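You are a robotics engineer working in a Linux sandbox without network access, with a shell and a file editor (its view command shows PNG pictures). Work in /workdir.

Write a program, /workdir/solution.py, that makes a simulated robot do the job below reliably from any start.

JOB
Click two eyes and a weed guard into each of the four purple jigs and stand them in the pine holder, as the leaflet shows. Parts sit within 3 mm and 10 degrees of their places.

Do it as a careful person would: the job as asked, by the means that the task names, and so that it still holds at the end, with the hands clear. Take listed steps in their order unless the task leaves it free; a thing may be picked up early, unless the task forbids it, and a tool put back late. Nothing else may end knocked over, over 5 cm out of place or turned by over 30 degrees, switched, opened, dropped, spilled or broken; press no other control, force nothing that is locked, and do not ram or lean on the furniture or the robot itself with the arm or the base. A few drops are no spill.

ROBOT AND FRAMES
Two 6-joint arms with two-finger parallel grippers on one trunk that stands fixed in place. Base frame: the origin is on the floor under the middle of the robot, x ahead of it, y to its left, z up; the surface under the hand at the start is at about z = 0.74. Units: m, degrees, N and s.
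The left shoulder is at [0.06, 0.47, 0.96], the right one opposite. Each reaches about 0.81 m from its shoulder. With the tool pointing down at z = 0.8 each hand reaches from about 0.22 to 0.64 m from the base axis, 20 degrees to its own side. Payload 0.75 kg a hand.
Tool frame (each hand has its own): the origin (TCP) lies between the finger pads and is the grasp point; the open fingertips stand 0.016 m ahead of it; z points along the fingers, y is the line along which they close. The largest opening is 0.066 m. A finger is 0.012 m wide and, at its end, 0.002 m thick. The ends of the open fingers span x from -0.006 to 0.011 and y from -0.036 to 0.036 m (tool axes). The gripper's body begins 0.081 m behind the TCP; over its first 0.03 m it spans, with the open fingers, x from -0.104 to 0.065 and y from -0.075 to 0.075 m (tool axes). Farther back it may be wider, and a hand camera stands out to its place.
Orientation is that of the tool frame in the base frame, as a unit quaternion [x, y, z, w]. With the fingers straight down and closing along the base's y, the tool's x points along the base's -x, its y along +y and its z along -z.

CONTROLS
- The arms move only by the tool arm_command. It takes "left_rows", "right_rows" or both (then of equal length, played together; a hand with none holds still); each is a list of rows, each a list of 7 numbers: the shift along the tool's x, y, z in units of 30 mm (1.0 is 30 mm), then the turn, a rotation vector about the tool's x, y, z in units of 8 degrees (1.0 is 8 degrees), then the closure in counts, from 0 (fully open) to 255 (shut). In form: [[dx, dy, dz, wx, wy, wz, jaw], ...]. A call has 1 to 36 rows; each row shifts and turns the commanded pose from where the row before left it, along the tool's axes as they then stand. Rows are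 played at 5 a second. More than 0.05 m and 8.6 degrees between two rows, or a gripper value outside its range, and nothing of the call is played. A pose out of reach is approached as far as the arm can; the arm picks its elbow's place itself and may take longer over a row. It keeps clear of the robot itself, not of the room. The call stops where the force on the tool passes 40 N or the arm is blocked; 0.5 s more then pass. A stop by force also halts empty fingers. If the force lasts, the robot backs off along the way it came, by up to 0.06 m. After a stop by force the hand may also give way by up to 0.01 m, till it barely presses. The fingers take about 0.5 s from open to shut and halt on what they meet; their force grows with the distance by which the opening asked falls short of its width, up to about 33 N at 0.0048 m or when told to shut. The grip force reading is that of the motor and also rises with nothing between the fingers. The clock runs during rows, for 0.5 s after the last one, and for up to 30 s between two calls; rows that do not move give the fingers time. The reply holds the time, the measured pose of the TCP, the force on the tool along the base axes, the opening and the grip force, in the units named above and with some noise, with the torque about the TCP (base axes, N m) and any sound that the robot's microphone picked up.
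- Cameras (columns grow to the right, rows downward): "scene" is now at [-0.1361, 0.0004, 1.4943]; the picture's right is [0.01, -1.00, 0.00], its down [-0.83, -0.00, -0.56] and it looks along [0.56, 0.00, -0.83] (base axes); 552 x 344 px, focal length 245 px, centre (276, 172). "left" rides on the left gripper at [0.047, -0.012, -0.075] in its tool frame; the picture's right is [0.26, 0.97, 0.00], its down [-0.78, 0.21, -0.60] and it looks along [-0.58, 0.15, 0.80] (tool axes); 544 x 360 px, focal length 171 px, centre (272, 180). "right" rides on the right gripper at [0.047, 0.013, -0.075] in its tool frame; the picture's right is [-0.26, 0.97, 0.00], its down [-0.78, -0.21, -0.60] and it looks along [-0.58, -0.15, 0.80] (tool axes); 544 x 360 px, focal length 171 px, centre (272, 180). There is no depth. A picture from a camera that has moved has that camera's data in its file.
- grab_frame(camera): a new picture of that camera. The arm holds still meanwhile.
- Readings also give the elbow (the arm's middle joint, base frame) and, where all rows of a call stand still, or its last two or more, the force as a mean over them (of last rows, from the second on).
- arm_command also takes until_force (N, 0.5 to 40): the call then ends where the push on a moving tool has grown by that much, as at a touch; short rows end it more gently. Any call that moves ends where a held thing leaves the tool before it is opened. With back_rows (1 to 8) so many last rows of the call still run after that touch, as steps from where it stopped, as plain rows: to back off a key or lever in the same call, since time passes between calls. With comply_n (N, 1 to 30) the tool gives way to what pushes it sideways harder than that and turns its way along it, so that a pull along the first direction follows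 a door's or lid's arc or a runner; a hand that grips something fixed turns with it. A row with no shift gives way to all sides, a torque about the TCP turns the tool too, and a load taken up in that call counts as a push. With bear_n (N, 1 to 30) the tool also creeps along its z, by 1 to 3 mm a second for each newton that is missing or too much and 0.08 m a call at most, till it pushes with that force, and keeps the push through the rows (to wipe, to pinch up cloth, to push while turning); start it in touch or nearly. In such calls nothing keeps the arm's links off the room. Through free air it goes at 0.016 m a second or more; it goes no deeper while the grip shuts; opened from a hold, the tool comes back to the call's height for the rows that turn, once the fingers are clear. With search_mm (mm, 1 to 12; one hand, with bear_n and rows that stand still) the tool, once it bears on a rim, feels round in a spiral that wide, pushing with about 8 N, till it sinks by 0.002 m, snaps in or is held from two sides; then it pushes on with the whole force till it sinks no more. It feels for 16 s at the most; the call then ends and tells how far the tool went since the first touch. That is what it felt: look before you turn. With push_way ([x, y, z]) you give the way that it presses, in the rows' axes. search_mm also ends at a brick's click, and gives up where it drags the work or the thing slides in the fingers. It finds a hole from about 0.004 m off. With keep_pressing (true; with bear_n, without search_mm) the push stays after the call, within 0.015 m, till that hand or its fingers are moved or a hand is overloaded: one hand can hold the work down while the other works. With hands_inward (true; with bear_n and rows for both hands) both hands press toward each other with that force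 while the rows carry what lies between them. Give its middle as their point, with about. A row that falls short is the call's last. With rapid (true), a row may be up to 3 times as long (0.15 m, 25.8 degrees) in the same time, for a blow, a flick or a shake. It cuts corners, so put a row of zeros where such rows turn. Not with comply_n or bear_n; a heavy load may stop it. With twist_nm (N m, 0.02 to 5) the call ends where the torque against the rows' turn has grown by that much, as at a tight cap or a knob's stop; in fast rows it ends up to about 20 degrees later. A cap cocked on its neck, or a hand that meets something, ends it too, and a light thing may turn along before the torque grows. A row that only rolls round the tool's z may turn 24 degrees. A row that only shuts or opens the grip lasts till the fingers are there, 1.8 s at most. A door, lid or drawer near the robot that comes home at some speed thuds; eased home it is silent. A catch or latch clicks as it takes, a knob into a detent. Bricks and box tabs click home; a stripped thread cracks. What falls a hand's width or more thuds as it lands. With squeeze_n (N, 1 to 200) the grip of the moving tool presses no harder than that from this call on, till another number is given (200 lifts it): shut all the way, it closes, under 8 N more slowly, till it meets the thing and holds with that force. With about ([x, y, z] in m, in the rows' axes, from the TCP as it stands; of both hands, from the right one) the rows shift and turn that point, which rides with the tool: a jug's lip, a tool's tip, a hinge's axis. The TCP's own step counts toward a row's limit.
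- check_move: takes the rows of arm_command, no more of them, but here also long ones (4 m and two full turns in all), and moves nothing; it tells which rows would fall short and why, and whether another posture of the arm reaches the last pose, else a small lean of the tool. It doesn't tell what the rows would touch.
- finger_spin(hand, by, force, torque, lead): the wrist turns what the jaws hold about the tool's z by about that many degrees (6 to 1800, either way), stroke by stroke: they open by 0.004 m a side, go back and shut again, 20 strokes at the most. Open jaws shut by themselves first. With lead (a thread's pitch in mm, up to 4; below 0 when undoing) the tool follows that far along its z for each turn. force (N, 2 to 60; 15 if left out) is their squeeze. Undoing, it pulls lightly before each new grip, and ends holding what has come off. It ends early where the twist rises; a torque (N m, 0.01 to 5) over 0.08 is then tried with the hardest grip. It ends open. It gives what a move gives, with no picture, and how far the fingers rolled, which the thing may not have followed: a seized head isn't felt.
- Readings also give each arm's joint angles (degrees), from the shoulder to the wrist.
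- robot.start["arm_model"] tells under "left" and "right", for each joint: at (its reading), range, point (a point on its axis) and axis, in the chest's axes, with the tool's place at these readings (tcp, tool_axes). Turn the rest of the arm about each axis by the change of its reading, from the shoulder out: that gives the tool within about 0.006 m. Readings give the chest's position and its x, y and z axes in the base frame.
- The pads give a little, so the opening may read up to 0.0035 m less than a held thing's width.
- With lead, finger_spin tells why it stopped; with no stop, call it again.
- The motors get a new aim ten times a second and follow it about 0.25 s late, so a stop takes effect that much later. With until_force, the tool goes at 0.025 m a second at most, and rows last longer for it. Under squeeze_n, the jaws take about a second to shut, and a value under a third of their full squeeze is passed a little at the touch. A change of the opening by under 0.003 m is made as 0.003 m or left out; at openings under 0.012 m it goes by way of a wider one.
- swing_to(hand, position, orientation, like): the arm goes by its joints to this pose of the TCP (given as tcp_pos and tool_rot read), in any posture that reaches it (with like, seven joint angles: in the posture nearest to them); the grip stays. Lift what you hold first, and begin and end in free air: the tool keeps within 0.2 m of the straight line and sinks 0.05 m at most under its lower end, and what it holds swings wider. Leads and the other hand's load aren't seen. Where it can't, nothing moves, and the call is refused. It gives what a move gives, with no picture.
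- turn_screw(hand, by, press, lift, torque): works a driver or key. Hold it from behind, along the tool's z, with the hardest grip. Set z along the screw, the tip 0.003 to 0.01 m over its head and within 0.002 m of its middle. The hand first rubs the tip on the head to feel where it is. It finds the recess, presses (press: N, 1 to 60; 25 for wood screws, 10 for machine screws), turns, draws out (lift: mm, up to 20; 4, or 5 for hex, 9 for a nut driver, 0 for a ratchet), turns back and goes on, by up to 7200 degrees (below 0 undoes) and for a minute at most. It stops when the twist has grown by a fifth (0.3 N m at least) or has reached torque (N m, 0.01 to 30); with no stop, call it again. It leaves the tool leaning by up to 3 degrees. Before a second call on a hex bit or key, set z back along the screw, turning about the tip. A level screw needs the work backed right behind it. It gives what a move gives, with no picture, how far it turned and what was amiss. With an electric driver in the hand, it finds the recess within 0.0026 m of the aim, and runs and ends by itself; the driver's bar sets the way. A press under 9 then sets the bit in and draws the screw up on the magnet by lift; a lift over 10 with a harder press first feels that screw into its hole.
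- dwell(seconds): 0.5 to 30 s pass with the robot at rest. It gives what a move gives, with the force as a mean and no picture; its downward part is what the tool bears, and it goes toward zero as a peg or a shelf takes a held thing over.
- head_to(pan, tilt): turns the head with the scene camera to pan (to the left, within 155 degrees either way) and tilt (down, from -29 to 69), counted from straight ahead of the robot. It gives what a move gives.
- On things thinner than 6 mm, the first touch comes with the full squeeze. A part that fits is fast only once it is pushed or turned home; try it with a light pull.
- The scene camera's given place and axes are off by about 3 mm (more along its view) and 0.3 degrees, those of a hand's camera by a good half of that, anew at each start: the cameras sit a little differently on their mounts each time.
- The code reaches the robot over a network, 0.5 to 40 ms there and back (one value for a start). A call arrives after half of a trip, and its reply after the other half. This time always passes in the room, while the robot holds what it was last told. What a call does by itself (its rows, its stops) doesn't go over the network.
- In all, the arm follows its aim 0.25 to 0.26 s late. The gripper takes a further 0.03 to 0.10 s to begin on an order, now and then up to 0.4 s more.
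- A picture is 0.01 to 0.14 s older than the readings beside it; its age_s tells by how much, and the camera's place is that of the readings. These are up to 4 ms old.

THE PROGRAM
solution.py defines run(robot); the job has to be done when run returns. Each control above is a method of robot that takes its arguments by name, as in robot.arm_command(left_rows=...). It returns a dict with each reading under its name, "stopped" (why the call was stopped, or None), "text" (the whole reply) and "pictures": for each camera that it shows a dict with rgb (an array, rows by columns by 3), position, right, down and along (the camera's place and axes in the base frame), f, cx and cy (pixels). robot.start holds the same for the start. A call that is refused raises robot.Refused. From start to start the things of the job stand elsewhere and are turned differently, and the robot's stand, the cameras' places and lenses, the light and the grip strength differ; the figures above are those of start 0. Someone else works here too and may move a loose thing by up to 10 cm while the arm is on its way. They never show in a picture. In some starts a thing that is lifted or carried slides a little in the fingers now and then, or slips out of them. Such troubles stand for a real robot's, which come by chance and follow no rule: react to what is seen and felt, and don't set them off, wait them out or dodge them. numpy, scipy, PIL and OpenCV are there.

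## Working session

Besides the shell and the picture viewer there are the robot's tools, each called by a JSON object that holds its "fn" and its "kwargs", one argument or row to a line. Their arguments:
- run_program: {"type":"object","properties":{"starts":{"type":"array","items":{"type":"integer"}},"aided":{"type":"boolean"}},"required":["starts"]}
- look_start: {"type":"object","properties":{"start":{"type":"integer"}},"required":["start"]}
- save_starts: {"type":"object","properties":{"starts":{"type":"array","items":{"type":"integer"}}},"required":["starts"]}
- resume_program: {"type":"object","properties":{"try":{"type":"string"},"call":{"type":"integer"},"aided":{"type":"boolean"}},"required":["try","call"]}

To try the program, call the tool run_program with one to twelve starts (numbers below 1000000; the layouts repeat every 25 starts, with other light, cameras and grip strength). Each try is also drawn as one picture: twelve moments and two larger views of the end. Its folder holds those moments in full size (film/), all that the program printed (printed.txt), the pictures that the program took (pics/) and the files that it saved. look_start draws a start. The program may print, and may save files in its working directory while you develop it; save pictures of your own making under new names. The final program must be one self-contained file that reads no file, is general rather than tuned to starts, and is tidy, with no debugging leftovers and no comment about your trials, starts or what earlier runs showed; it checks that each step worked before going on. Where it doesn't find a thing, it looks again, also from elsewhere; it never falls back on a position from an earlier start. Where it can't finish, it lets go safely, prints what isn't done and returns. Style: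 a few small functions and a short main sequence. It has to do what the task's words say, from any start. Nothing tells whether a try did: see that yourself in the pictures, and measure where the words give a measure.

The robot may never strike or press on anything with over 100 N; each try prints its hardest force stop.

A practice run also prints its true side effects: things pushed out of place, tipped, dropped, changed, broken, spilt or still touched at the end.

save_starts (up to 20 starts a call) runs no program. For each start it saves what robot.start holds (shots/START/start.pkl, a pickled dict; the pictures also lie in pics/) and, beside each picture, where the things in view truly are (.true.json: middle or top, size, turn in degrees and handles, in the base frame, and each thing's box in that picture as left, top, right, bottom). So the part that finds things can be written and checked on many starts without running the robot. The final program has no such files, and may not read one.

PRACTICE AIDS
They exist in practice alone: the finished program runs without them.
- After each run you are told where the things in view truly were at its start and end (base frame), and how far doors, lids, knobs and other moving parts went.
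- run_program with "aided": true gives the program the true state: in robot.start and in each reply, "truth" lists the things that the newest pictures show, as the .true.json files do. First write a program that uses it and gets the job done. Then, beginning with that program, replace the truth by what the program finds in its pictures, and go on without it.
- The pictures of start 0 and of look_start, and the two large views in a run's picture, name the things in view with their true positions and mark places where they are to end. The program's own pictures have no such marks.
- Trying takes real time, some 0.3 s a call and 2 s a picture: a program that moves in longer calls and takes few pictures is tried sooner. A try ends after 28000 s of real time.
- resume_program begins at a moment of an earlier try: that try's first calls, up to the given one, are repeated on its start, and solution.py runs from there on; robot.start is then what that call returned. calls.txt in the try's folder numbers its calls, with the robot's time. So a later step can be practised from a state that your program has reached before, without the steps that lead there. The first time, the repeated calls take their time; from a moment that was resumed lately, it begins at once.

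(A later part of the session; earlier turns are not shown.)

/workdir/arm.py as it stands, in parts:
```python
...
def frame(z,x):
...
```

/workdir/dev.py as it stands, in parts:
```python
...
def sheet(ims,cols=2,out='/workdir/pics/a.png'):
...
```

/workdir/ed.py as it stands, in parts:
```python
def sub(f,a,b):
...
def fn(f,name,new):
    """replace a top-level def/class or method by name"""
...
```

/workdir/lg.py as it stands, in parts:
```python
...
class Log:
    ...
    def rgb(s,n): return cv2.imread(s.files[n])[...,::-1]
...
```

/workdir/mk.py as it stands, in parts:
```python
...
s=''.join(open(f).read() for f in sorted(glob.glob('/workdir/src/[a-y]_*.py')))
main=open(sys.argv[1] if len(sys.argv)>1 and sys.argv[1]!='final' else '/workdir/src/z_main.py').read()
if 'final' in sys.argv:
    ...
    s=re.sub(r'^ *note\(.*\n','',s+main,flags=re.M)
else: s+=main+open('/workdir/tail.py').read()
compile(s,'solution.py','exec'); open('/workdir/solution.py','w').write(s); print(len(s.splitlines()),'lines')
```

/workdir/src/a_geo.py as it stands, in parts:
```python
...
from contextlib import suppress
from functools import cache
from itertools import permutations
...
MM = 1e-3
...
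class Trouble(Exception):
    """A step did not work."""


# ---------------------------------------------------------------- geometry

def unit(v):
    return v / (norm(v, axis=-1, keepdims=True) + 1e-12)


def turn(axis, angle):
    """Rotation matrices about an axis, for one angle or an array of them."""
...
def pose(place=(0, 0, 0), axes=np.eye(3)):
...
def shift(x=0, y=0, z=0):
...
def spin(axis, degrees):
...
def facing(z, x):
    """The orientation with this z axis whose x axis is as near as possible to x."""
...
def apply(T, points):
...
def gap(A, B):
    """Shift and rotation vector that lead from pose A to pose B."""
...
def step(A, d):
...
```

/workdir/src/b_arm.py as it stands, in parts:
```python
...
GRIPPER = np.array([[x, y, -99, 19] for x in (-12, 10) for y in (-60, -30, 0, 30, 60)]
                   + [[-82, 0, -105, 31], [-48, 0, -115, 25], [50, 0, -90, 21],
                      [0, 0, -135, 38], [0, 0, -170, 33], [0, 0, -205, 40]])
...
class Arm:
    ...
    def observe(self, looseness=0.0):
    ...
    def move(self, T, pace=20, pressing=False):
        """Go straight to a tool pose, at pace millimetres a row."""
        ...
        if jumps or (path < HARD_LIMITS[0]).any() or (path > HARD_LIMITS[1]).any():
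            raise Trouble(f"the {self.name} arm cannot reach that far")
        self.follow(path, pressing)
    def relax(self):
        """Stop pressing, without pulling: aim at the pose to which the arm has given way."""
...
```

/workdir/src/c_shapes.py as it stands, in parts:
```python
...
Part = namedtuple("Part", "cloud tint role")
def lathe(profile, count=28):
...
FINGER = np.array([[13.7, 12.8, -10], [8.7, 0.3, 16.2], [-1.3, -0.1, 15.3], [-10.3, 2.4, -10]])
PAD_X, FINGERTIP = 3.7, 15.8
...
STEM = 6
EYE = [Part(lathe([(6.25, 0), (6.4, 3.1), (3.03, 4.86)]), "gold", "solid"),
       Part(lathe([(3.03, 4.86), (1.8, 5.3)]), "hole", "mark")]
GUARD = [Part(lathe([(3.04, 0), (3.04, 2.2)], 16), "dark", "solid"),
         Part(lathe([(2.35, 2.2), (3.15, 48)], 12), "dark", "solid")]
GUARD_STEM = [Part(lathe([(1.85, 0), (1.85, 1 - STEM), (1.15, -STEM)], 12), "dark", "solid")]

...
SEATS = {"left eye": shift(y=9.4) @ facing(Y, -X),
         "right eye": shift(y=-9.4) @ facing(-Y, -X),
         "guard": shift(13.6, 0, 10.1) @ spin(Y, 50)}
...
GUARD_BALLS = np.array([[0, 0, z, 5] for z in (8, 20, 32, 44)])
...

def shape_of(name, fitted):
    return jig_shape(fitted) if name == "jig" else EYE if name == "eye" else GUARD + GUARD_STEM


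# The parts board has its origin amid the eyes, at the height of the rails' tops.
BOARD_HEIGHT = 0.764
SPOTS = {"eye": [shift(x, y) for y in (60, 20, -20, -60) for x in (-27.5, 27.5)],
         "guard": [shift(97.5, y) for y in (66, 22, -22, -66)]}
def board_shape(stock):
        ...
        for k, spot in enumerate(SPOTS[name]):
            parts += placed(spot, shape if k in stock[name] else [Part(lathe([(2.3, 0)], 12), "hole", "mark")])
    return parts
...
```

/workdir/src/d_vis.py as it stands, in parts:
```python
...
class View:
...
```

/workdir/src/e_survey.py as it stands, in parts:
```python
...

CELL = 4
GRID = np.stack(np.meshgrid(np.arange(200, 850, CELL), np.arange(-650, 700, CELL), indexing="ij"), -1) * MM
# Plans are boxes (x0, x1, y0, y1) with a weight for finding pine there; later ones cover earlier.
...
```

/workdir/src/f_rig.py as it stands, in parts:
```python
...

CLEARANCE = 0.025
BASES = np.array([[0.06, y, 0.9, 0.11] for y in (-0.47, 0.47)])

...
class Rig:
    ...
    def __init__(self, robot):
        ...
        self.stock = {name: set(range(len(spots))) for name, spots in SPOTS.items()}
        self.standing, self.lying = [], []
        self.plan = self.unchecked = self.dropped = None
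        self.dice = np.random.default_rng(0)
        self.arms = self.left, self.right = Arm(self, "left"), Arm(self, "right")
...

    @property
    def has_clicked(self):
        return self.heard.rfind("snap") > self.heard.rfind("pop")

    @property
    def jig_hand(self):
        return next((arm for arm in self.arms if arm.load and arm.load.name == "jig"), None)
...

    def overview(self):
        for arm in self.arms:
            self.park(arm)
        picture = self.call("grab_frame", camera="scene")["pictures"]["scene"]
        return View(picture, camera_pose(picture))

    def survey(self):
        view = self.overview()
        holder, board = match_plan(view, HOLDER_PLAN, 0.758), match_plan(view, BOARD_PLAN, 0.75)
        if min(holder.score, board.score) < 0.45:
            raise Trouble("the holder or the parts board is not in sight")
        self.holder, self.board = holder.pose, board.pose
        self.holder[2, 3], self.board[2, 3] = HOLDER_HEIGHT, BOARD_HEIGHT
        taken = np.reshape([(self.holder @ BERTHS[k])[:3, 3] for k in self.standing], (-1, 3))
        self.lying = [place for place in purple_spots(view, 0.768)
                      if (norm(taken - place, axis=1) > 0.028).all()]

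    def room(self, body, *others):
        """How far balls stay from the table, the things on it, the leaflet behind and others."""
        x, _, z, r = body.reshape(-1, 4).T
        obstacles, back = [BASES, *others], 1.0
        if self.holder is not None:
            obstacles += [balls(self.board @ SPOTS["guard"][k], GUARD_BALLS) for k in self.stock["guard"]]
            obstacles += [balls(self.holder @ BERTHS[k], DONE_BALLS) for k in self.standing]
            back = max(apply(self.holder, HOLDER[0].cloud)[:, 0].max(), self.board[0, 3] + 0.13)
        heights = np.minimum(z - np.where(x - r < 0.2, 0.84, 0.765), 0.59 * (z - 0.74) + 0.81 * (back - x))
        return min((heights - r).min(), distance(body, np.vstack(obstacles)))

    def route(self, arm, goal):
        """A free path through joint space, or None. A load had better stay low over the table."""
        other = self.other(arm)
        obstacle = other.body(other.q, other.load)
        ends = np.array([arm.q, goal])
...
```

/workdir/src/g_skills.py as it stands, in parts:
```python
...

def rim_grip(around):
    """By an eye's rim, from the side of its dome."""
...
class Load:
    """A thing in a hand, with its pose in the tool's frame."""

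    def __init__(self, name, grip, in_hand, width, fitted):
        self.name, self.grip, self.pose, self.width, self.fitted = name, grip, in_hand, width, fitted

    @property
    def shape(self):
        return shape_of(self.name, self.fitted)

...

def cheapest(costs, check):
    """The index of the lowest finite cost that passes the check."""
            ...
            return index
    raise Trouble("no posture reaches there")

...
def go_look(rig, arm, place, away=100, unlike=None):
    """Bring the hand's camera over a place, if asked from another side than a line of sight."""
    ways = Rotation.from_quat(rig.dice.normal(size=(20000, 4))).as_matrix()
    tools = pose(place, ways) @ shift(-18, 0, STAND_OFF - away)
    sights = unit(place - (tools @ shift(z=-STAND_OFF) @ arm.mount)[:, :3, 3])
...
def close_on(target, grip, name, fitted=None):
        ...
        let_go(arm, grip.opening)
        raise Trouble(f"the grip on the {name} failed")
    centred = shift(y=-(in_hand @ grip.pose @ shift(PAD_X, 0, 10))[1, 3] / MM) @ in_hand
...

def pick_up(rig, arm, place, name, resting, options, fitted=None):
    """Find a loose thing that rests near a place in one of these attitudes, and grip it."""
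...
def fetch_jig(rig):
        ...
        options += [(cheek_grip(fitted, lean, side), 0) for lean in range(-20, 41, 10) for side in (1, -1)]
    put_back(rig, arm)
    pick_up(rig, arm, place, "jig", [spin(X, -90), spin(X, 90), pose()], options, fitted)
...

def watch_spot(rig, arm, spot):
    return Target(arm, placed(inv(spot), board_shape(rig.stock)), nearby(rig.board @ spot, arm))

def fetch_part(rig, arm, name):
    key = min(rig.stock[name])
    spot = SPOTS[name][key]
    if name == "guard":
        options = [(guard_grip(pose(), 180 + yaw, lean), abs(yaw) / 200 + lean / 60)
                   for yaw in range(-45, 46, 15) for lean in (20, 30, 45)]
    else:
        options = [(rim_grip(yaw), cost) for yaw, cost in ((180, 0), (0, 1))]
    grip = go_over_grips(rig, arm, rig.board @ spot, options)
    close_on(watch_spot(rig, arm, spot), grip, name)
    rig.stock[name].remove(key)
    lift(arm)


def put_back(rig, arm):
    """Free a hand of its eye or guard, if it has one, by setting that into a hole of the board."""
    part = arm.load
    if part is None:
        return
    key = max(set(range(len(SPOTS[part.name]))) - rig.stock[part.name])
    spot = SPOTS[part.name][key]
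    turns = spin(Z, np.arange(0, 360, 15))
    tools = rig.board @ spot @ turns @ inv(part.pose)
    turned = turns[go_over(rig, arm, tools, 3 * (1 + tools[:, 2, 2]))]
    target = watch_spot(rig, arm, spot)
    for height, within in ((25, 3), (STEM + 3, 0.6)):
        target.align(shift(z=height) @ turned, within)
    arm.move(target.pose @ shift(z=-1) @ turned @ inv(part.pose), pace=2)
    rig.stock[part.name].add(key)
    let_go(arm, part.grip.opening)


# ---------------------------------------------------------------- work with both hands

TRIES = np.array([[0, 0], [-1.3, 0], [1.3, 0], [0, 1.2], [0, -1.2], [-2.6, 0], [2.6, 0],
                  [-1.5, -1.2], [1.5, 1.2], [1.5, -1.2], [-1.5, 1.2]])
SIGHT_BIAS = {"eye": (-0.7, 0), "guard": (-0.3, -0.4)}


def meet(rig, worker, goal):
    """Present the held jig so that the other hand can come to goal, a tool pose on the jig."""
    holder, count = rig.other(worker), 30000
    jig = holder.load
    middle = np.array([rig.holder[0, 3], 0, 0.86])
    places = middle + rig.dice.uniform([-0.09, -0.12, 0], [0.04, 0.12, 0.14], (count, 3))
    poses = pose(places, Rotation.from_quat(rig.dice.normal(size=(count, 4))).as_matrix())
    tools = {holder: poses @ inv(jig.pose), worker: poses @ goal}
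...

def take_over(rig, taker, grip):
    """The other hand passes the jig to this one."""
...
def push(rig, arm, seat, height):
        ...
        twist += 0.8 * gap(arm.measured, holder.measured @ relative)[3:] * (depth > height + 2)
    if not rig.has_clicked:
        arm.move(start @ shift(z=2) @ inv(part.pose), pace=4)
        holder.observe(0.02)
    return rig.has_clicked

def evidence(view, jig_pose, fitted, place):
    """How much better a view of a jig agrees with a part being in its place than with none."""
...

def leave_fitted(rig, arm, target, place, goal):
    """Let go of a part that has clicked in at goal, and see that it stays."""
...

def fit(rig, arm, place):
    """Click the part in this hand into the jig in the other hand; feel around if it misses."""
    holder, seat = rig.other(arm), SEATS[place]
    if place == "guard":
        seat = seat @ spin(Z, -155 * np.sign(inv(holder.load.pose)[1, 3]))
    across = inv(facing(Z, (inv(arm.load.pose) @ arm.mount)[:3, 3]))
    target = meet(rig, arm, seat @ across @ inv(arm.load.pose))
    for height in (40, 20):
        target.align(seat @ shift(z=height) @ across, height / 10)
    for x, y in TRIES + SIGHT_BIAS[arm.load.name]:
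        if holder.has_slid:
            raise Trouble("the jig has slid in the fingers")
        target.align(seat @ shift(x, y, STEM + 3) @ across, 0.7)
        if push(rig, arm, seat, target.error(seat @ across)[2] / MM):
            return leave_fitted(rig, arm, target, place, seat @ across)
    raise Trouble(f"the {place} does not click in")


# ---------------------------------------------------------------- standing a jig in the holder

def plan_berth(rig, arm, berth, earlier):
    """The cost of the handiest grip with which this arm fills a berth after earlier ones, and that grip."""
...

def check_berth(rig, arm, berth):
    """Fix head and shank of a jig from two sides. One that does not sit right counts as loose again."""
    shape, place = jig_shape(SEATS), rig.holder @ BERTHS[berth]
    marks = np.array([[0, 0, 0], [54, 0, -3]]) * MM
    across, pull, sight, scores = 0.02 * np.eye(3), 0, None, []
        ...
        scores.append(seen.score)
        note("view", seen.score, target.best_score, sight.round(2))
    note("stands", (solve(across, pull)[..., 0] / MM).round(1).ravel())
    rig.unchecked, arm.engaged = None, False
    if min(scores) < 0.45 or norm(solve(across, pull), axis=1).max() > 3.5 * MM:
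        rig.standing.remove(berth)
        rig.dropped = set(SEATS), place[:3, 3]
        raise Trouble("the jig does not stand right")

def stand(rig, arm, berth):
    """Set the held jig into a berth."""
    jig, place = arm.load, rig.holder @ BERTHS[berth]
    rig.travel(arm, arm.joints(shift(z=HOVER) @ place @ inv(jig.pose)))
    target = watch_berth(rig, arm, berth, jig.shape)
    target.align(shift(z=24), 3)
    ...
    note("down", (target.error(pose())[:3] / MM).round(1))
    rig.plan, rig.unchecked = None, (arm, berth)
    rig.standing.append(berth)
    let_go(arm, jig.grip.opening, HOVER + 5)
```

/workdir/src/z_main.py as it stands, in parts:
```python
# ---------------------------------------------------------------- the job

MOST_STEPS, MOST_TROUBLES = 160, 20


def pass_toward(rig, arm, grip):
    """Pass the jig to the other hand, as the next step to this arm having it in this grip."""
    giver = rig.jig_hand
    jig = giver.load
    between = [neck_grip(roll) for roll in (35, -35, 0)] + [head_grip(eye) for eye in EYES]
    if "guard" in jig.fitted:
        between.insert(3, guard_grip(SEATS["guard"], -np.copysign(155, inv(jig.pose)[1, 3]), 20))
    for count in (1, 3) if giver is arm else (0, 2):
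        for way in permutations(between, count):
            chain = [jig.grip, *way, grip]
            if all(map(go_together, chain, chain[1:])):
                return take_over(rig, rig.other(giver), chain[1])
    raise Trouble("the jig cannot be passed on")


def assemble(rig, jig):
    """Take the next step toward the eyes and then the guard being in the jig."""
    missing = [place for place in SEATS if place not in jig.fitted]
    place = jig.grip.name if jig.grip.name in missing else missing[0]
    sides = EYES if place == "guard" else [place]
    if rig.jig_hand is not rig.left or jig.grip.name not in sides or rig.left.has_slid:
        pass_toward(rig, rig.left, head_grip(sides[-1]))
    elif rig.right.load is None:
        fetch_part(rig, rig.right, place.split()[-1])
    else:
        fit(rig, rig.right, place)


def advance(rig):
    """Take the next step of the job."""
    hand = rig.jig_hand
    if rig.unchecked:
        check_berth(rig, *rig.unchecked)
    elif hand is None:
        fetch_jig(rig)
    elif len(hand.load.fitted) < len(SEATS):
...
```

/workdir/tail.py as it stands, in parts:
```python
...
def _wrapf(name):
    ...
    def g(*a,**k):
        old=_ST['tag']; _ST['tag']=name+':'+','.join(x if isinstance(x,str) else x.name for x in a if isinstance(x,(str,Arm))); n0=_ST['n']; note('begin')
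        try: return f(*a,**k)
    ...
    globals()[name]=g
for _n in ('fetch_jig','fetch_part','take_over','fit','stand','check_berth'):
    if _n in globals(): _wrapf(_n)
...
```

View /workdir/pics/a.png

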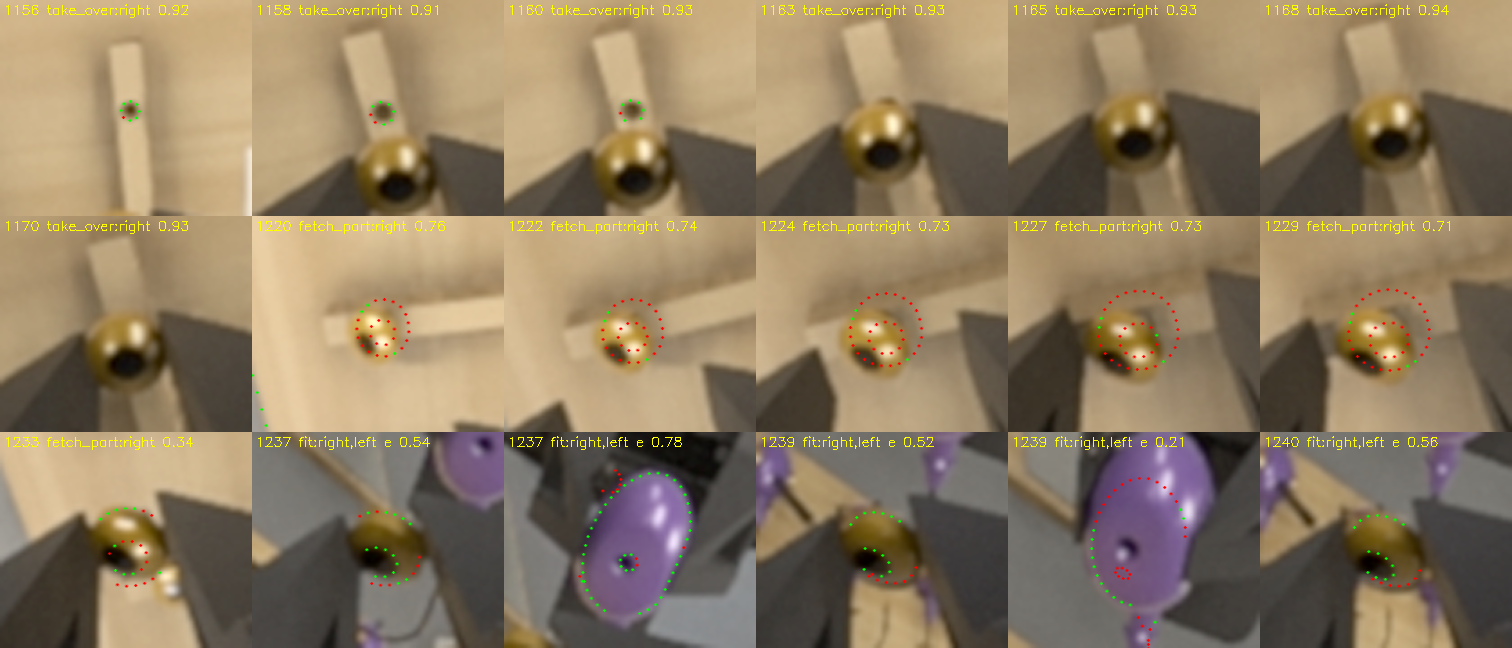

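```bash
cd /workdir; cp -r src old/src4; python - <<'E'
from ed import *
sub('a_geo.py','''    """A step did not work."""
''','''    """A step did not work."""


class OutOfReach(Trouble):
    """No posture of the arm does what is asked."""


class Missed(Trouble):
    """The fingers did not close on what they should have."""
''')
sub('c_shapes.py','''GUARD = [Part(lathe([(3.04, 0)''','''GUARD = [Part(lathe([(3.04, 0)''')
sub('c_shapes.py','''GUARD_STEM = [Part(lathe([(1.85, 0), (1.85, 1 - STEM), (1.15, -STEM)], 12), "dark", "solid")]''',
 '''STEM_CLOUD = lathe([(1.85, 0), (1.85, 1 - STEM), (1.15, -STEM)], 12)''')
fn('c_shapes.py','shape_of','''
def shape_of(name, fitted):
    if name == "jig":
        return jig_shape(fitted)
    body = EYE if name == "eye" else GUARD
    return body + [body[0]._replace(cloud=STEM_CLOUD)]
''')
sub('c_shapes.py','lathe([(2.3, 0)], 12)','lathe([(2.1, 0)], 12)')
open('src/e_survey.py','a').write('''def bare_table(view):
    """For each cell of GRID, how far around it the table is bare."""
    top = top_view(view, TABLE)
    grey = cv2.GaussianBlur(top.mean(0), (0, 0), 0.8)
    even = (np.ptp(top, axis=0) < 0.22 * grey) & (np.hypot(*np.gradient(grey)) < 0.06) & (np.abs(grey - 1) < 0.4)
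    return cv2.distanceTransform(np.pad(even[1:-1, 1:-1], 1).astype(np.uint8), cv2.DIST_L2, 5) * CELL * MM


def new_specks(before, now, near):
    """Places where something gold or black has turned up, the likeliest first."""
    tops = [top_view(view, TABLE + 0.008) for view in (before, now)]
    darker = tops[0][2] - tops[1][2]
    darker = cv2.GaussianBlur(darker, (0, 0), 1) - cv2.GaussianBlur(darker, (0, 0), 6)
    for r, g, b in tops:
        darker[cv2.dilate(b + 0.3 * r - 1.3 * g, np.ones((5, 5))) > 0.2] = 0
    weight = darker / (1 + (norm(GRID - near[:2], axis=-1) / 0.25) ** 2)
    peaks = (weight == cv2.dilate(weight, np.ones((11, 11)))) & (weight > max(0.04, 0.5 * weight.max()))
    return [np.r_[place, TABLE + 0.008] for place in GRID[peaks][np.argsort(-weight[peaks])]]


''')
sub('e_survey.py','CELL = 4\n','TABLE, CELL = 0.74, 4\n')
sub('f_rig.py','''        self.standing, self.lying = [], []
        self.plan = self.unchecked = self.dropped = None
''','''        self.standing, self.unchecked, self.lying, self.strays = {}, set(), [], []
        self.plan = self.dropped = self.scene = self.tidy_scene = None
        self.bare, self.searches, self.upset = np.zeros(GRID.shape[:2]), 0, False
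''')
fn('f_rig.py','overview','''
    def overview(self):
        """Find the holder and the parts board with the head's camera, turning it if need be."""
        for arm in self.arms:
            self.park(arm)
        for pan, tilt in HEAD_TURNS:
            picture = self.call("grab_frame", camera="scene")["pictures"]["scene"]
            view = View(picture, camera_pose(picture))
            holder, board = match_plan(view, HOLDER_PLAN, 0.758), match_plan(view, BOARD_PLAN, 0.75)
            if min(holder.score, board.score) > 0.45:
                return view, holder.pose, board.pose
            self.call("head_to", pan=pan, tilt=tilt)
        raise Trouble("the holder or the parts board is not in sight")
''')
fn('f_rig.py','survey','''
    def survey(self):
        self.scene, self.holder, self.board = self.overview()
        self.holder[2, 3], self.board[2, 3] = HOLDER_HEIGHT, BOARD_HEIGHT
        self.bare = bare_table(self.scene)
        taken = np.reshape([(self.holder @ BERTHS[k])[:3, 3] for k in self.standing], (-1, 3))
        self.lying = [place for place in purple_spots(self.scene, 0.768)
                      if (norm(taken - place, axis=1) > 0.028).all()]

    def lose(self, name, fitted, place):
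        """Note that a jig or a part now lies loose near a place."""
        if name == "jig":
            self.dropped = Dropped(fitted, place, self.lying)
        else:
            self.strays.append((name, place))

    def bare_around(self, points):
        """How far around each point the table is bare."""
        cells = np.rint((points[..., :2] - GRID[0, 0]) / (CELL * MM)).astype(int)
        return self.bare[tuple(np.moveaxis(np.clip(cells, 0, np.subtract(self.bare.shape, 1)), -1, 0))]

    def floor(self, body):
        """The height that each of these balls has to stay above."""
        x, r = body[..., 0], body[..., 3]
        return np.where(x - r < 0.2, 0.84, np.where(self.bare_around(body) > 0.7 * r, TABLE + 0.008, 0.765))
''')
sub('f_rig.py','''        heights = np.minimum(z - np.where(x - r < 0.2, 0.84, 0.765), 0.59 * (z - 0.74) + 0.81 * (back - x))''',
'''        heights = np.minimum(z - self.floor(body).ravel(), 0.59 * (z - TABLE) + 0.81 * (back - x))''')
sub('f_rig.py','''CLEARANCE = 0.025
''','''Dropped = namedtuple("Dropped", "fitted place others")
CLEARANCE = 0.025
HEAD_TURNS = (0, 48), (20, 54), (-20, 54), (0, 56)
''')
sub('b_arm.py','''    @property
    def tool(self):''','''    @property
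    def needs_new_grip(self):
        return self.has_slid or self.load.attempts >= 2

    @property
    def tool(self):''')
# ---- grips
fn('g_skills.py','rim_grip','''
def rim_grip(around, lean=0, depth=FINGERTIP - 1.3):
    """By an eye's rim, leaning from the side of its dome toward the camera's side."""
    return Grip("rim", spin(Z, around) @ shift(z=1.5) @ spin(Y, lean) @ grasp([0, 0, 0], -Z, X, depth), 22, 11.5)
''')
sub('g_skills.py','''        self.name, self.grip, self.pose, self.width, self.fitted = name, grip, in_hand, width, fitted
''','''        self.name, self.grip, self.pose, self.width, self.fitted = name, grip, in_hand, width, fitted
        self.attempts = 0
''')
sub('g_skills.py','''    """A thing in a hand, with its pose in the tool's frame."""''','''    """A thing in a hand: its pose in the tool's frame, and how often work with it was begun in vain."""''')
sub('g_skills.py','raise Trouble("no posture reaches there")','raise OutOfReach("no posture reaches there")')
sub('g_skills.py','raise Trouble(f"the grip on the {name} failed")','raise Missed(f"the grip on the {name} failed")')
s=open('src/g_skills.py').read()
a,b=s.index('def pick_up('),s.index('# ---------------------------------------------------------------- standing a jig')
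old=s[a:b]
def keep(name):
    import re
    return re.search(r'^def '+name+r'\(.*?(?=\n\n\n)',old,flags=re.M|re.S).group(0)+'\n\n\n'
new='''def off_the_table(thing, shape, options):
    """Those grips on a lying thing that keep the fingertips off the table, if need be a little raised."""
    ground = apply(thing, np.vstack([part.cloud for part in shape if part.role == "solid"]))[:, 2].min()
    for grip, cost in options:
        tips = np.vstack([(FINGER[1:3] + [0, grip.opening / 2, 0]) * [1, side, 1] for side in (1, -1)])
        short = max(ground - apply(thing @ grip.pose, tips * MM)[:, 2].min(), 0) / MM
        if short < 3:
            yield grip._replace(pose=inv(thing) @ shift(z=short) @ thing @ grip.pose), cost + short / 2


def pick_up(rig, arm, place, name, resting, options, fitted=None):
    """Find a loose thing that rests near a place in one of these attitudes, and grip it."""
    go_look(rig, arm, place)
    guesses = [pose(place) @ spin(Z, yaw) @ T for T in resting for yaw in range(0, 360, 15)]
    target = Target(arm, shape_of(name, fitted), guesses)
    grip = go_over_grips(rig, arm, target.pose, off_the_table(target.pose, target.shape, options))
    target.find(nearby(target.pose, arm))
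    close_on(target, grip, name, fitted)


def handier(rig, place, favourite):
    """The arm for a place on the table: the favourite if it is not too far; the other after failures."""
    near, far = (norm((place - arm.shoulder)[:2]) for arm in (favourite, rig.other(favourite)))
    rig.searches += 1
    unsure = rig.searches % 3 == 0 and max(near, far) < 0.75
    return favourite if (near < max(0.62, far - 0.04)) != unsure else rig.other(favourite)


def jig_grips(fitted, by_head):
    """Grips on a loose jig with their costs; those from which the work goes on best are cheapest."""
    options = [(head_grip(eye, lean, swing), abs(lean) / 15 + abs(swing) / 30 + 5 * (not by_head))
               for eye in EYES for lean in range(-15, 16, 5) for swing in range(-30, 31, 10)]
    options += [(cheek_grip(fitted, lean, side), 5 * (not by_head)) for lean in range(-20, 41, 10) for side in (1, -1)]
    options += [(neck_grip(roll, lean, 12, 17), 5 * by_head) for roll in range(0, 360, 10) for lean in range(-10, 41, 10)]
    if "guard" not in fitted:
        return options
    return [(grip, 0) for grip in GUARD_GRIPS] + [
        (grip, cost + 2) for grip, cost in options if clear_of(grip, balls(SEATS["guard"], GUARD_BALLS)) > 0]


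def fetch_jig(rig):
    """Lift the jig that was left lying, or else the nearest new one."""
    rig.survey()
    fitted, near, others = rig.dropped or Dropped(set(), np.array([0, 0.3, 0.76]), [])
    places = [place for place in rig.lying if all(norm(place - other) > 0.012 for other in others)]
    if not places:
        rig.dropped = None
        raise Trouble("a jig is not to be seen")
    if not rig.dropped and not rig.strays:
        rig.tidy_scene = rig.scene
    place = min(places, key=lambda place: norm(place - near))
    arm = handier(rig, place, rig.left)
    put_away(rig, arm)
    resting = [spin(X, roll) for roll in ((0, 45, -45, 90, -90, 135, -135) if rig.dropped else (90, -90))]
    pick_up(rig, arm, place, "jig", resting, jig_grips(fitted, arm is rig.left), fitted)
    rig.dropped, rig.searches = None, 0
    lift(arm)


'''+keep('watch_spot')+'''def fetch_part(rig, arm, name):
    """Lift the next eye or guard out of the parts board."""
    key = min(rig.stock[name])
    spot = SPOTS[name][key]
    if name == "guard":
        options = [(guard_grip(pose(), 180 + yaw, lean), abs(yaw) / 200 + lean / 60)
                   for yaw in range(-45, 46, 15) for lean in (20, 30, 45)]
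    else:
        options = [(rim_grip(yaw), cost) for yaw, cost in ((180, 0), (0, 1))]
    grip = go_over_grips(rig, arm, rig.board @ spot, options)
    try:
        close_on(watch_spot(rig, arm, spot), grip, name)
    except Missed:
        rig.stock[name].remove(key)
        rig.lose(name, None, (rig.board @ spot)[:3, 3])
        raise
    rig.stock[name].remove(key)
    lift(arm)


def fetch_stray(rig, arm, name, place):
    """Lift an eye or guard that lies loose, with the hand as nearly along its stem as can be."""
    if name == "guard":
        resting, grip = [spin(Y, 90) @ shift(z=-21)], partial(guard_grip, pose())
    else:
        resting, grip = [spin(Y, tilt) for tilt in (15, 50, 90, 180)], rim_grip
    options = [(grip(around, lean, 13), abs(lean) / 15) for around in range(0, 360, 10) for lean in range(-180, 180, 10)]
    pick_up(rig, arm, place, name, resting, options)
    rig.strays.pop(0)
    arm.load.attempts, rig.searches = 2, 0
    lift(arm)


# ---------------------------------------------------------------- putting a stem into a hole

TRIES = np.array([[0, 0], [1.3, 0], [-1.3, 0], [0, 1.2], [0, -1.2], [0, 0], [2.6, 0], [-2.6, 0], [0, 0],
                  [-1.5, -1.2], [1.5, 1.2], [1.5, -1.2], [-1.5, 1.2], [0, 2.4], [0, -2.4], [0, 0]])
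SIGHT_BIAS = (-0.3, 0)
SURELY_IN = {"eye": 0.6, "guard": 1.6, "board": 2.2}


class Stroke:
    """A straight move of a held part along its stem, from a known height over its seat."""

    def __init__(self, arm, height, seat):
        self.arm, self.height, self.seat = arm, height, seat
        self.start = arm.tool @ arm.load.pose
        self.way = -self.start[:3, 2]
        self.first = self.apart()

    def apart(self):
        return (self.seat() - self.arm.measured @ self.arm.load.pose)[:3, 3] @ self.way / MM

    def press(self, beyond, twist=(0, 0, 0)):
        """Aim so far beyond the seat; returns how far from it the part still is."""
        aim = step(self.start, np.r_[self.way * (self.height + beyond) * MM, twist])
        self.arm.move(aim @ inv(self.arm.load.pose), pace=2, pressing=True)
        left = self.height + self.apart() - self.first
        note("push", self.height + beyond, left, norm(self.arm.rig.readings[self.arm.name + "_ft_force"]), self.arm.rig.heard)
        return left

    def undo(self):
        self.arm.move(self.start @ shift(z=2) @ inv(self.arm.load.pose), pace=4)


def feel_for_hole(target, goal, seat, surely_in, size=1.0):
    """Touch down lightly around goal, a pose of the held part; yields the strokes on which it sinks in."""
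    arm = target.arm
    toward_camera = facing(Z, (inv(arm.load.pose) @ arm.mount)[:3, 3])
    for x, y in TRIES * size + SIGHT_BIAS:
        target.align(goal @ toward_camera @ shift(x, y, STEM + 3) @ inv(toward_camera), 0.7 * size)
        stroke, arm.rig.heard = Stroke(arm, target.error(goal)[2] / MM, seat), ""
        stroke.press(-1)
        left = stroke.press(5)
        if left < surely_in or arm.rig.has_clicked:
            yield stroke
        else:
            stroke.undo()
            surely_in = max(surely_in, min(left, STEM + 1) - 3.5)
        for hand in arm.rig.arms:
            hand.observe(0.01)


def put_back(rig, arm):
    """Set the held eye or guard into a free hole of the board."""
    part = arm.load
    part.attempts += 1
    key = max(set(range(len(SPOTS[part.name]))) - rig.stock[part.name])
    spot = SPOTS[part.name][key]
    turns = spin(Z, np.arange(0, 360, 15))
    tools = rig.board @ spot @ turns @ inv(part.pose)
    along_rail = np.abs(tools[:, :3, 1] @ rig.board[:3, 1])
    goal = turns[go_over(rig, arm, tools, 3 * (1 + tools[:, 2, 2]) + along_rail)]
    target = watch_spot(rig, arm, spot)
    target.align(shift(z=25) @ goal, 3)
    for _ in feel_for_hole(target, goal, pose, SURELY_IN["board"], 0.7):
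        arm.relax()
        rig.stock[part.name].add(key)
        return let_go(arm, part.width + 8)
    raise Trouble(f"the {part.name} does not go back into the board")


def lay_down(rig, arm):
    """Lay the load on a bare patch of the table, where and how it is easiest to pick up again."""
    load, count = arm.load, 40000
    home = (arm if load.name == "jig" else rig.right).shoulder
    patches = GRID[(rig.bare > 0.03) & (np.abs(GRID[..., 0] - rig.holder[0, 3] - 0.02) < 0.13)]
    if len(patches) == 0:
        raise Trouble("there is no bare patch on the table")
    poses = pose(np.insert(rig.dice.choice(patches, count), 2, TABLE, 1), any_turns(rig, count))
    hand, held = balls(poses @ inv(load.pose), GRIPPER), balls(poses, load.balls)
    poses[:, 2, 3] += np.maximum((rig.floor(hand) + 0.007 + hand[..., 3] - hand[..., 2]).max(1),
                                 (TABLE + 0.002 + held[..., 3] - held[..., 2]).max(1))
    homeward = (home - poses[:, :3, 3]) * [1, 1, 0]
    costs = (40 * (balls(poses, load.balls)[..., 2].mean(1) - TABLE) + 8 * np.maximum(norm(homeward, axis=1) - 0.48, 0)
             + 100 * np.maximum(0.03 - rig.bare_around(held).min(1), 0))
    if load.name != "jig":
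        costs -= 2 * (poses[:, :3, 2] * (unit(homeward) + 3 * Z * (load.name == "eye"))).sum(1)
    spot = poses[go_over(rig, arm, poses @ inv(load.pose), costs)]
    note("lay", (spot[:3, 3] / MM).round(), spot[:3, 2].round(2) * 100)
    arm.engaged = True
    arm.move(spot @ inv(load.pose), pace=6)
    rig.lose(load.name, load.fitted, spot[:3, 3])
    let_go(arm, load.grip.opening)


def put_away(rig, arm):
    """Free a hand of its eye or guard, if it has one."""
    if arm.load:
        try:
            put_back(rig, arm)
        except OutOfReach:
            lay_down(rig, arm)


# ---------------------------------------------------------------- work with both hands

'''+keep('meet').replace('''    jig = holder.load
''','''    jig = holder.load
    jig.attempts += 1
''').replace('Rotation.from_quat(rig.dice.normal(size=(count, 4))).as_matrix()','any_turns(rig, count)')+keep('take_over').replace('put_back','put_away')+'''def press_home(rig, stroke):
    """Push harder until the part clicks. The hand with the jig gives way and turns, so the part turns along."""
    arm, holder = stroke.arm, rig.other(stroke.arm)
    relative, twist = inv(holder.measured) @ arm.measured, np.zeros(3)
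    for beyond in range(9, 72, 4):
        if rig.has_clicked or holder.has_slid or norm(rig.readings[arm.name + "_ft_force"]) > 35:
            break
        stroke.press(beyond, twist)
        twist += 0.8 * gap(arm.measured, holder.measured @ relative)[3:]
    if not rig.has_clicked:
        stroke.undo()
    return rig.has_clicked


'''+keep('evidence')+keep('leave_fitted').replace('''    if not rig.has_clicked:
        raise Trouble(f"the {place} has come out again")
    jig.fitted.add(place)''','''    if not rig.has_clicked or evidence(view, seen.pose, jig.fitted, place) < -0.02:
        rig.lose(part.name, None, holder.tool[:3, 3])
        raise Trouble(f"the {place} has come out again")
    jig.fitted.add(place)
    jig.attempts = 0''')+'''def fit(rig, arm, place):
    """Click the part in this hand into the jig in the other hand."""
    holder, seat = rig.other(arm), SEATS[place]
    if place == "guard":
        seat = seat @ spin(Z, -155 * np.sign(inv(holder.load.pose)[1, 3]))
    goal = seat @ inv(facing(Z, (inv(arm.load.pose) @ arm.mount)[:3, 3]))
    target = meet(rig, arm, goal @ inv(arm.load.pose))
    for height in (40, 20):
        if holder.has_slid or arm.has_slid:
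            raise Trouble("a thing has slid in the fingers")
        target.align(goal @ shift(z=height), height / 10)
    for stroke in feel_for_hole(target, goal, lambda: holder.measured @ holder.load.pose @ seat, SURELY_IN[arm.load.name]):
        if press_home(rig, stroke):
            return leave_fitted(rig, arm, target, place, goal)
        holder.load.inspect(holder.look())
        if holder.has_slid or arm.has_slid:
            break
    raise Trouble(f"the {place} does not click in")


'''
open('src/g_skills.py','w').write(s[:a]+new+s[b:])
sub('g_skills.py','''def cheapest(''','''def any_turns(rig, count):
    return Rotation.from_quat(rig.dice.normal(size=(count, 4))).as_matrix()


def cheapest(''')
sub('g_skills.py','''    ways = Rotation.from_quat(rig.dice.normal(size=(20000, 4))).as_matrix()
    tools = pose(place, ways) @''','''    tools = pose(place, any_turns(rig, 20000)) @''')
sub('a_geo.py','from functools import cache','from functools import cache, partial')
sub('g_skills.py','''    rig.unchecked, arm.engaged = None, False
    if min(scores) < 0.45 or norm(solve(across, pull), axis=1).max() > 3.5 * MM:
        rig.standing.remove(berth)
        rig.dropped = set(SEATS), place[:3, 3]
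''','''    errors = np.maximum(solve(across, pull)[..., 0], [-np.inf, -np.inf, 0]) * [[1, 1, 1], [0, 1, 1]]
    rig.unchecked.remove(berth)
    arm.engaged = False
    if min(scores) < 0.45 or norm(errors, axis=1).max() > 3.5 * MM:
        del rig.standing[berth]
        rig.dropped = Dropped(set(SEATS), place[:3, 3], [])
''')
sub('g_skills.py','''        note("view", seen.score, target.best_score, sight.round(2))''','''        note("view", seen.score, target.best_score, [round(100 * evidence(target.view, seen.pose, SEATS, p)) for p in SEATS])''')
sub('g_skills.py','''def check_berth(rig, arm, berth):''','''def check_berth(rig, berth):''')
sub('g_skills.py','''    shape, place = jig_shape(SEATS), rig.holder @ BERTHS[berth]
''','''    arm, shape, place = rig.standing[berth], jig_shape(SEATS), rig.holder @ BERTHS[berth]
''')
sub('g_skills.py','''    rig.plan, rig.unchecked = None, (arm, berth)
    rig.standing.append(berth)
''','''    rig.plan, rig.standing[berth] = None, arm
    rig.unchecked.add(berth)
''')
sub('g_skills.py','''    jig, place = arm.load, rig.holder @ BERTHS[berth]
''','''    jig, place = arm.load, rig.holder @ BERTHS[berth]
    jig.attempts += 1
''')
open('src/z_main.py','w').write('''# ---------------------------------------------------------------- the job

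MOST_STEPS, MOST_TROUBLES, MOST_SEARCHES, MOST_ATTEMPTS = 200, 30, 8, 5


def pass_toward(rig, arm, grip):
    """Pass the jig to the other hand, as the next step to this arm having it in this grip."""
    giver = rig.jig_hand
    jig = giver.load
    between = [neck_grip(roll) for roll in (35, -35, 0)] + [head_grip(eye) for eye in EYES]
    if "guard" in jig.fitted:
        between.insert(3, guard_grip(SEATS["guard"], -np.copysign(155, inv(jig.pose)[1, 3]), 20))
    for count in (1, 3) if giver is arm else (0, 2):
        for way in permutations(between, count):
            chain = [jig.grip, *way, grip]
            if all(map(go_together, chain, chain[1:])):
                return take_over(rig, rig.other(giver), chain[1])
    lay_down(rig, giver)


def retrieve(rig):
    """Take the next step toward a part that is astray being back in the board."""
    name, near = rig.strays[0]
    rig.survey()
    places = new_specks(rig.tidy_scene, rig.scene, near) + [np.r_[near[:2], TABLE + 0.015]]
    place = places[rig.searches // 2 % len(places)]
    arm = handier(rig, place, rig.right)
    note("stray", name, np.round(np.array(places) / MM)[:, :2].tolist(), arm.name)
    if rig.searches > MOST_SEARCHES:
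        print("A dropped", name, "cannot be picked up")
        rig.strays, rig.searches = rig.strays[1:], 0
    elif arm is rig.jig_hand:
        rig.searches -= 1
        pass_toward(rig, rig.other(arm), neck_grip(0) if arm is rig.left else head_grip(EYES[0]))
    else:
        put_away(rig, arm)
        fetch_stray(rig, arm, name, place)
        put_away(rig, arm)


def assemble(rig, jig):
    """Take the next step toward the eyes and then the guard being in the jig."""
    missing = [place for place in SEATS if place not in jig.fitted]
    place = jig.grip.name if jig.grip.name in missing else missing[0]
    name, sides = ("guard", EYES) if place == "guard" else ("eye", [place])
    part = rig.right.load
    if rig.jig_hand is not rig.left or jig.grip.name not in sides or rig.left.needs_new_grip:
        pass_toward(rig, rig.left, head_grip(sides[-1]))
    elif part is None and not rig.stock[name]:
        raise Stuck(f"no {name} is left")
    elif part is None:
        fetch_part(rig, rig.right, name)
    elif part.name != name or rig.right.needs_new_grip:
        put_away(rig, rig.right)
    else:
        fit(rig, rig.right, place)


def shelve(rig, hand):
    """Take the next step toward the finished jig standing in the holder."""
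    grip, arm, berth = rig.plan = rig.plan or plan_standing(rig)
    if hand is arm and hand.load.grip is grip and not hand.needs_new_grip:
        stand(rig, arm, berth)
    else:
        pass_toward(rig, arm, grip)


def advance(rig):
    """Take the next step of the job; True when it is done."""
    hand = rig.jig_hand
    hopeless = [arm for arm in rig.arms if arm.load and arm.load.attempts >= MOST_ATTEMPTS]
    if hopeless:
        lay_down(rig, hopeless[0])
    elif rig.dropped:
        fetch_jig(rig)
    elif rig.strays:
        retrieve(rig)
    elif hand and len(hand.load.fitted) < len(SEATS):
        assemble(rig, hand.load)
    elif hand:
        shelve(rig, hand)
    elif rig.unchecked:
        check_berth(rig, min(rig.unchecked))
    else:
        fetch_jig(rig)
    return len(rig.standing) == len(BERTHS) and not rig.unchecked


def clear_hands(rig):
    """Lay down what is still held and take the hands away."""
    for arm in rig.arms:
        if arm.load:
            lay_down(rig, arm)
        rig.park(arm)
    return True


def recover(rig):
    """Get the hands free after a step that failed, and look at the table anew."""
    rig.plan, rig.upset = None, False
    for arm in rig.arms:
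        if arm.has_lost_load:
            note("LOST", arm.name, arm.load.name)
            rig.lose(arm.load.name, arm.load.fitted, arm.tool[:3, 3])
            rig.unchecked, arm.load = set(rig.standing), None
    for arm in rig.arms:
        if arm.engaged:
            arm.engaged = False
            arm.observe(0.02)
            with suppress(OutOfReach):
                arm.move(way_out(rig, arm), pace=8)
    rig.survey()


def way_out(rig, arm):
    """The tool pose that takes a hand away from its work: a jig goes up, a part back along its stem."""
    if arm is rig.jig_hand:
        return shift(z=HOVER) @ arm.tool
    if arm.load:
        return arm.tool @ arm.load.pose @ shift(z=HOVER) @ inv(arm.load.pose)
    return arm.tool @ shift(z=-50)


def persist(rig, next_step, most_troubles):
    """Take steps until one tells that all is done, recovering from those that fail."""
    for _ in range(MOST_STEPS):
        try:
            if rig.upset:
                recover(rig)
            if next_step(rig):
                return True
        except (Trouble, rig.robot.Refused) as trouble:
            print("A step failed:", trouble)
            rig.upset, most_troubles = True, most_troubles - 1
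            if most_troubles == 0 or isinstance(trouble, Stuck):
                break
    return False


def run(robot):
    rig = Rig(robot)
    done = persist(rig, advance, MOST_TROUBLES)
    persist(rig, clear_hands, 4)
    if done:
        print("All four jigs stand in the holder with their eyes and guards.")
    else:
        print("Not done:", len(BERTHS) - len(rig.standing), "jigs are not finished and in the holder;",
              len(rig.unchecked), "of those in it are not checked.")
''')
sub('a_geo.py','''class Missed(''','''class Stuck(Trouble):
    """The job cannot go on."""


class Missed(''')
sub('b_arm.py','raise Trouble(f"the {self.name} arm cannot reach that far")','raise OutOfReach(f"the {self.name} arm cannot reach that far")')
sub('/workdir/tail.py',"'stand','check_berth')","'stand','check_berth','fetch_stray','lay_down','put_away')")
sub('/workdir/tail.py',"        old=_ST['tag']; _ST['tag']=name","        if name=='put_away' and not a[1].load: return\n        old=_ST['tag']; _ST['tag']=name")
E
python mk.py; python - <<'E'
from lg import *
ims=[]
for r,a in [('028_start56',736),('028_start55',63),('028_start71',1017),('028_start72',452),('028_start72',1056),('029_start59',0)]:
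    l=Log(r); ns=[n for n,e in l.calls.items() if e['control']=='grab_frame' and norm(np.array(e['pic']['position'])-[-.136,0,1.49])<.06]
    n0=max([n for n in ns if n<a] or [ns[0]]); n1=min([n for n in ns if n>max(a,n0)])
    V=[View(dict(l.calls[n]['pic'],rgb=l.rgb(n)),camera_pose(l.calls[n]['pic'])) for n in (n0,n1)]
    P=new_specks(*V,np.array([.5,0,.9])); print(r,n0,n1,np.round(np.array(P)*1e3).tolist())
    top=np.clip(np.moveaxis(top_view(V[1],.748),0,2)*120,0,255).astype(np.uint8).copy(); b=bare_table(V[1])
    top[...,1]=np.where(b>.03,np.minimum(top[...,1]+40.,255),np.where(b>0,top[...,1]+12.,top[...,1]))
    for p in P: cv2.circle(top,(int((p[1]+.65)/.004),int((p[0]-.2)/.004)),6,(255,0,0),1)
    ims.append(cv2.resize(top[::-1,::-1],None,fx=2.2,fy=2.2))
sheet(ims,2)
E
```

```text
1634 lines
028_start56 586 742 [[548.0, 90.0, 748.0], [464.0, -222.0, 748.0]]
028_start55 5 105 [[444.0, -110.0, 748.0], [544.0, -118.0, 748.0], [472.0, -118.0, 748.0]]Traceback (most recent call last):
  File "<stdin>", line 5, in <module>
ValueError: min() iterable argument is empty
```

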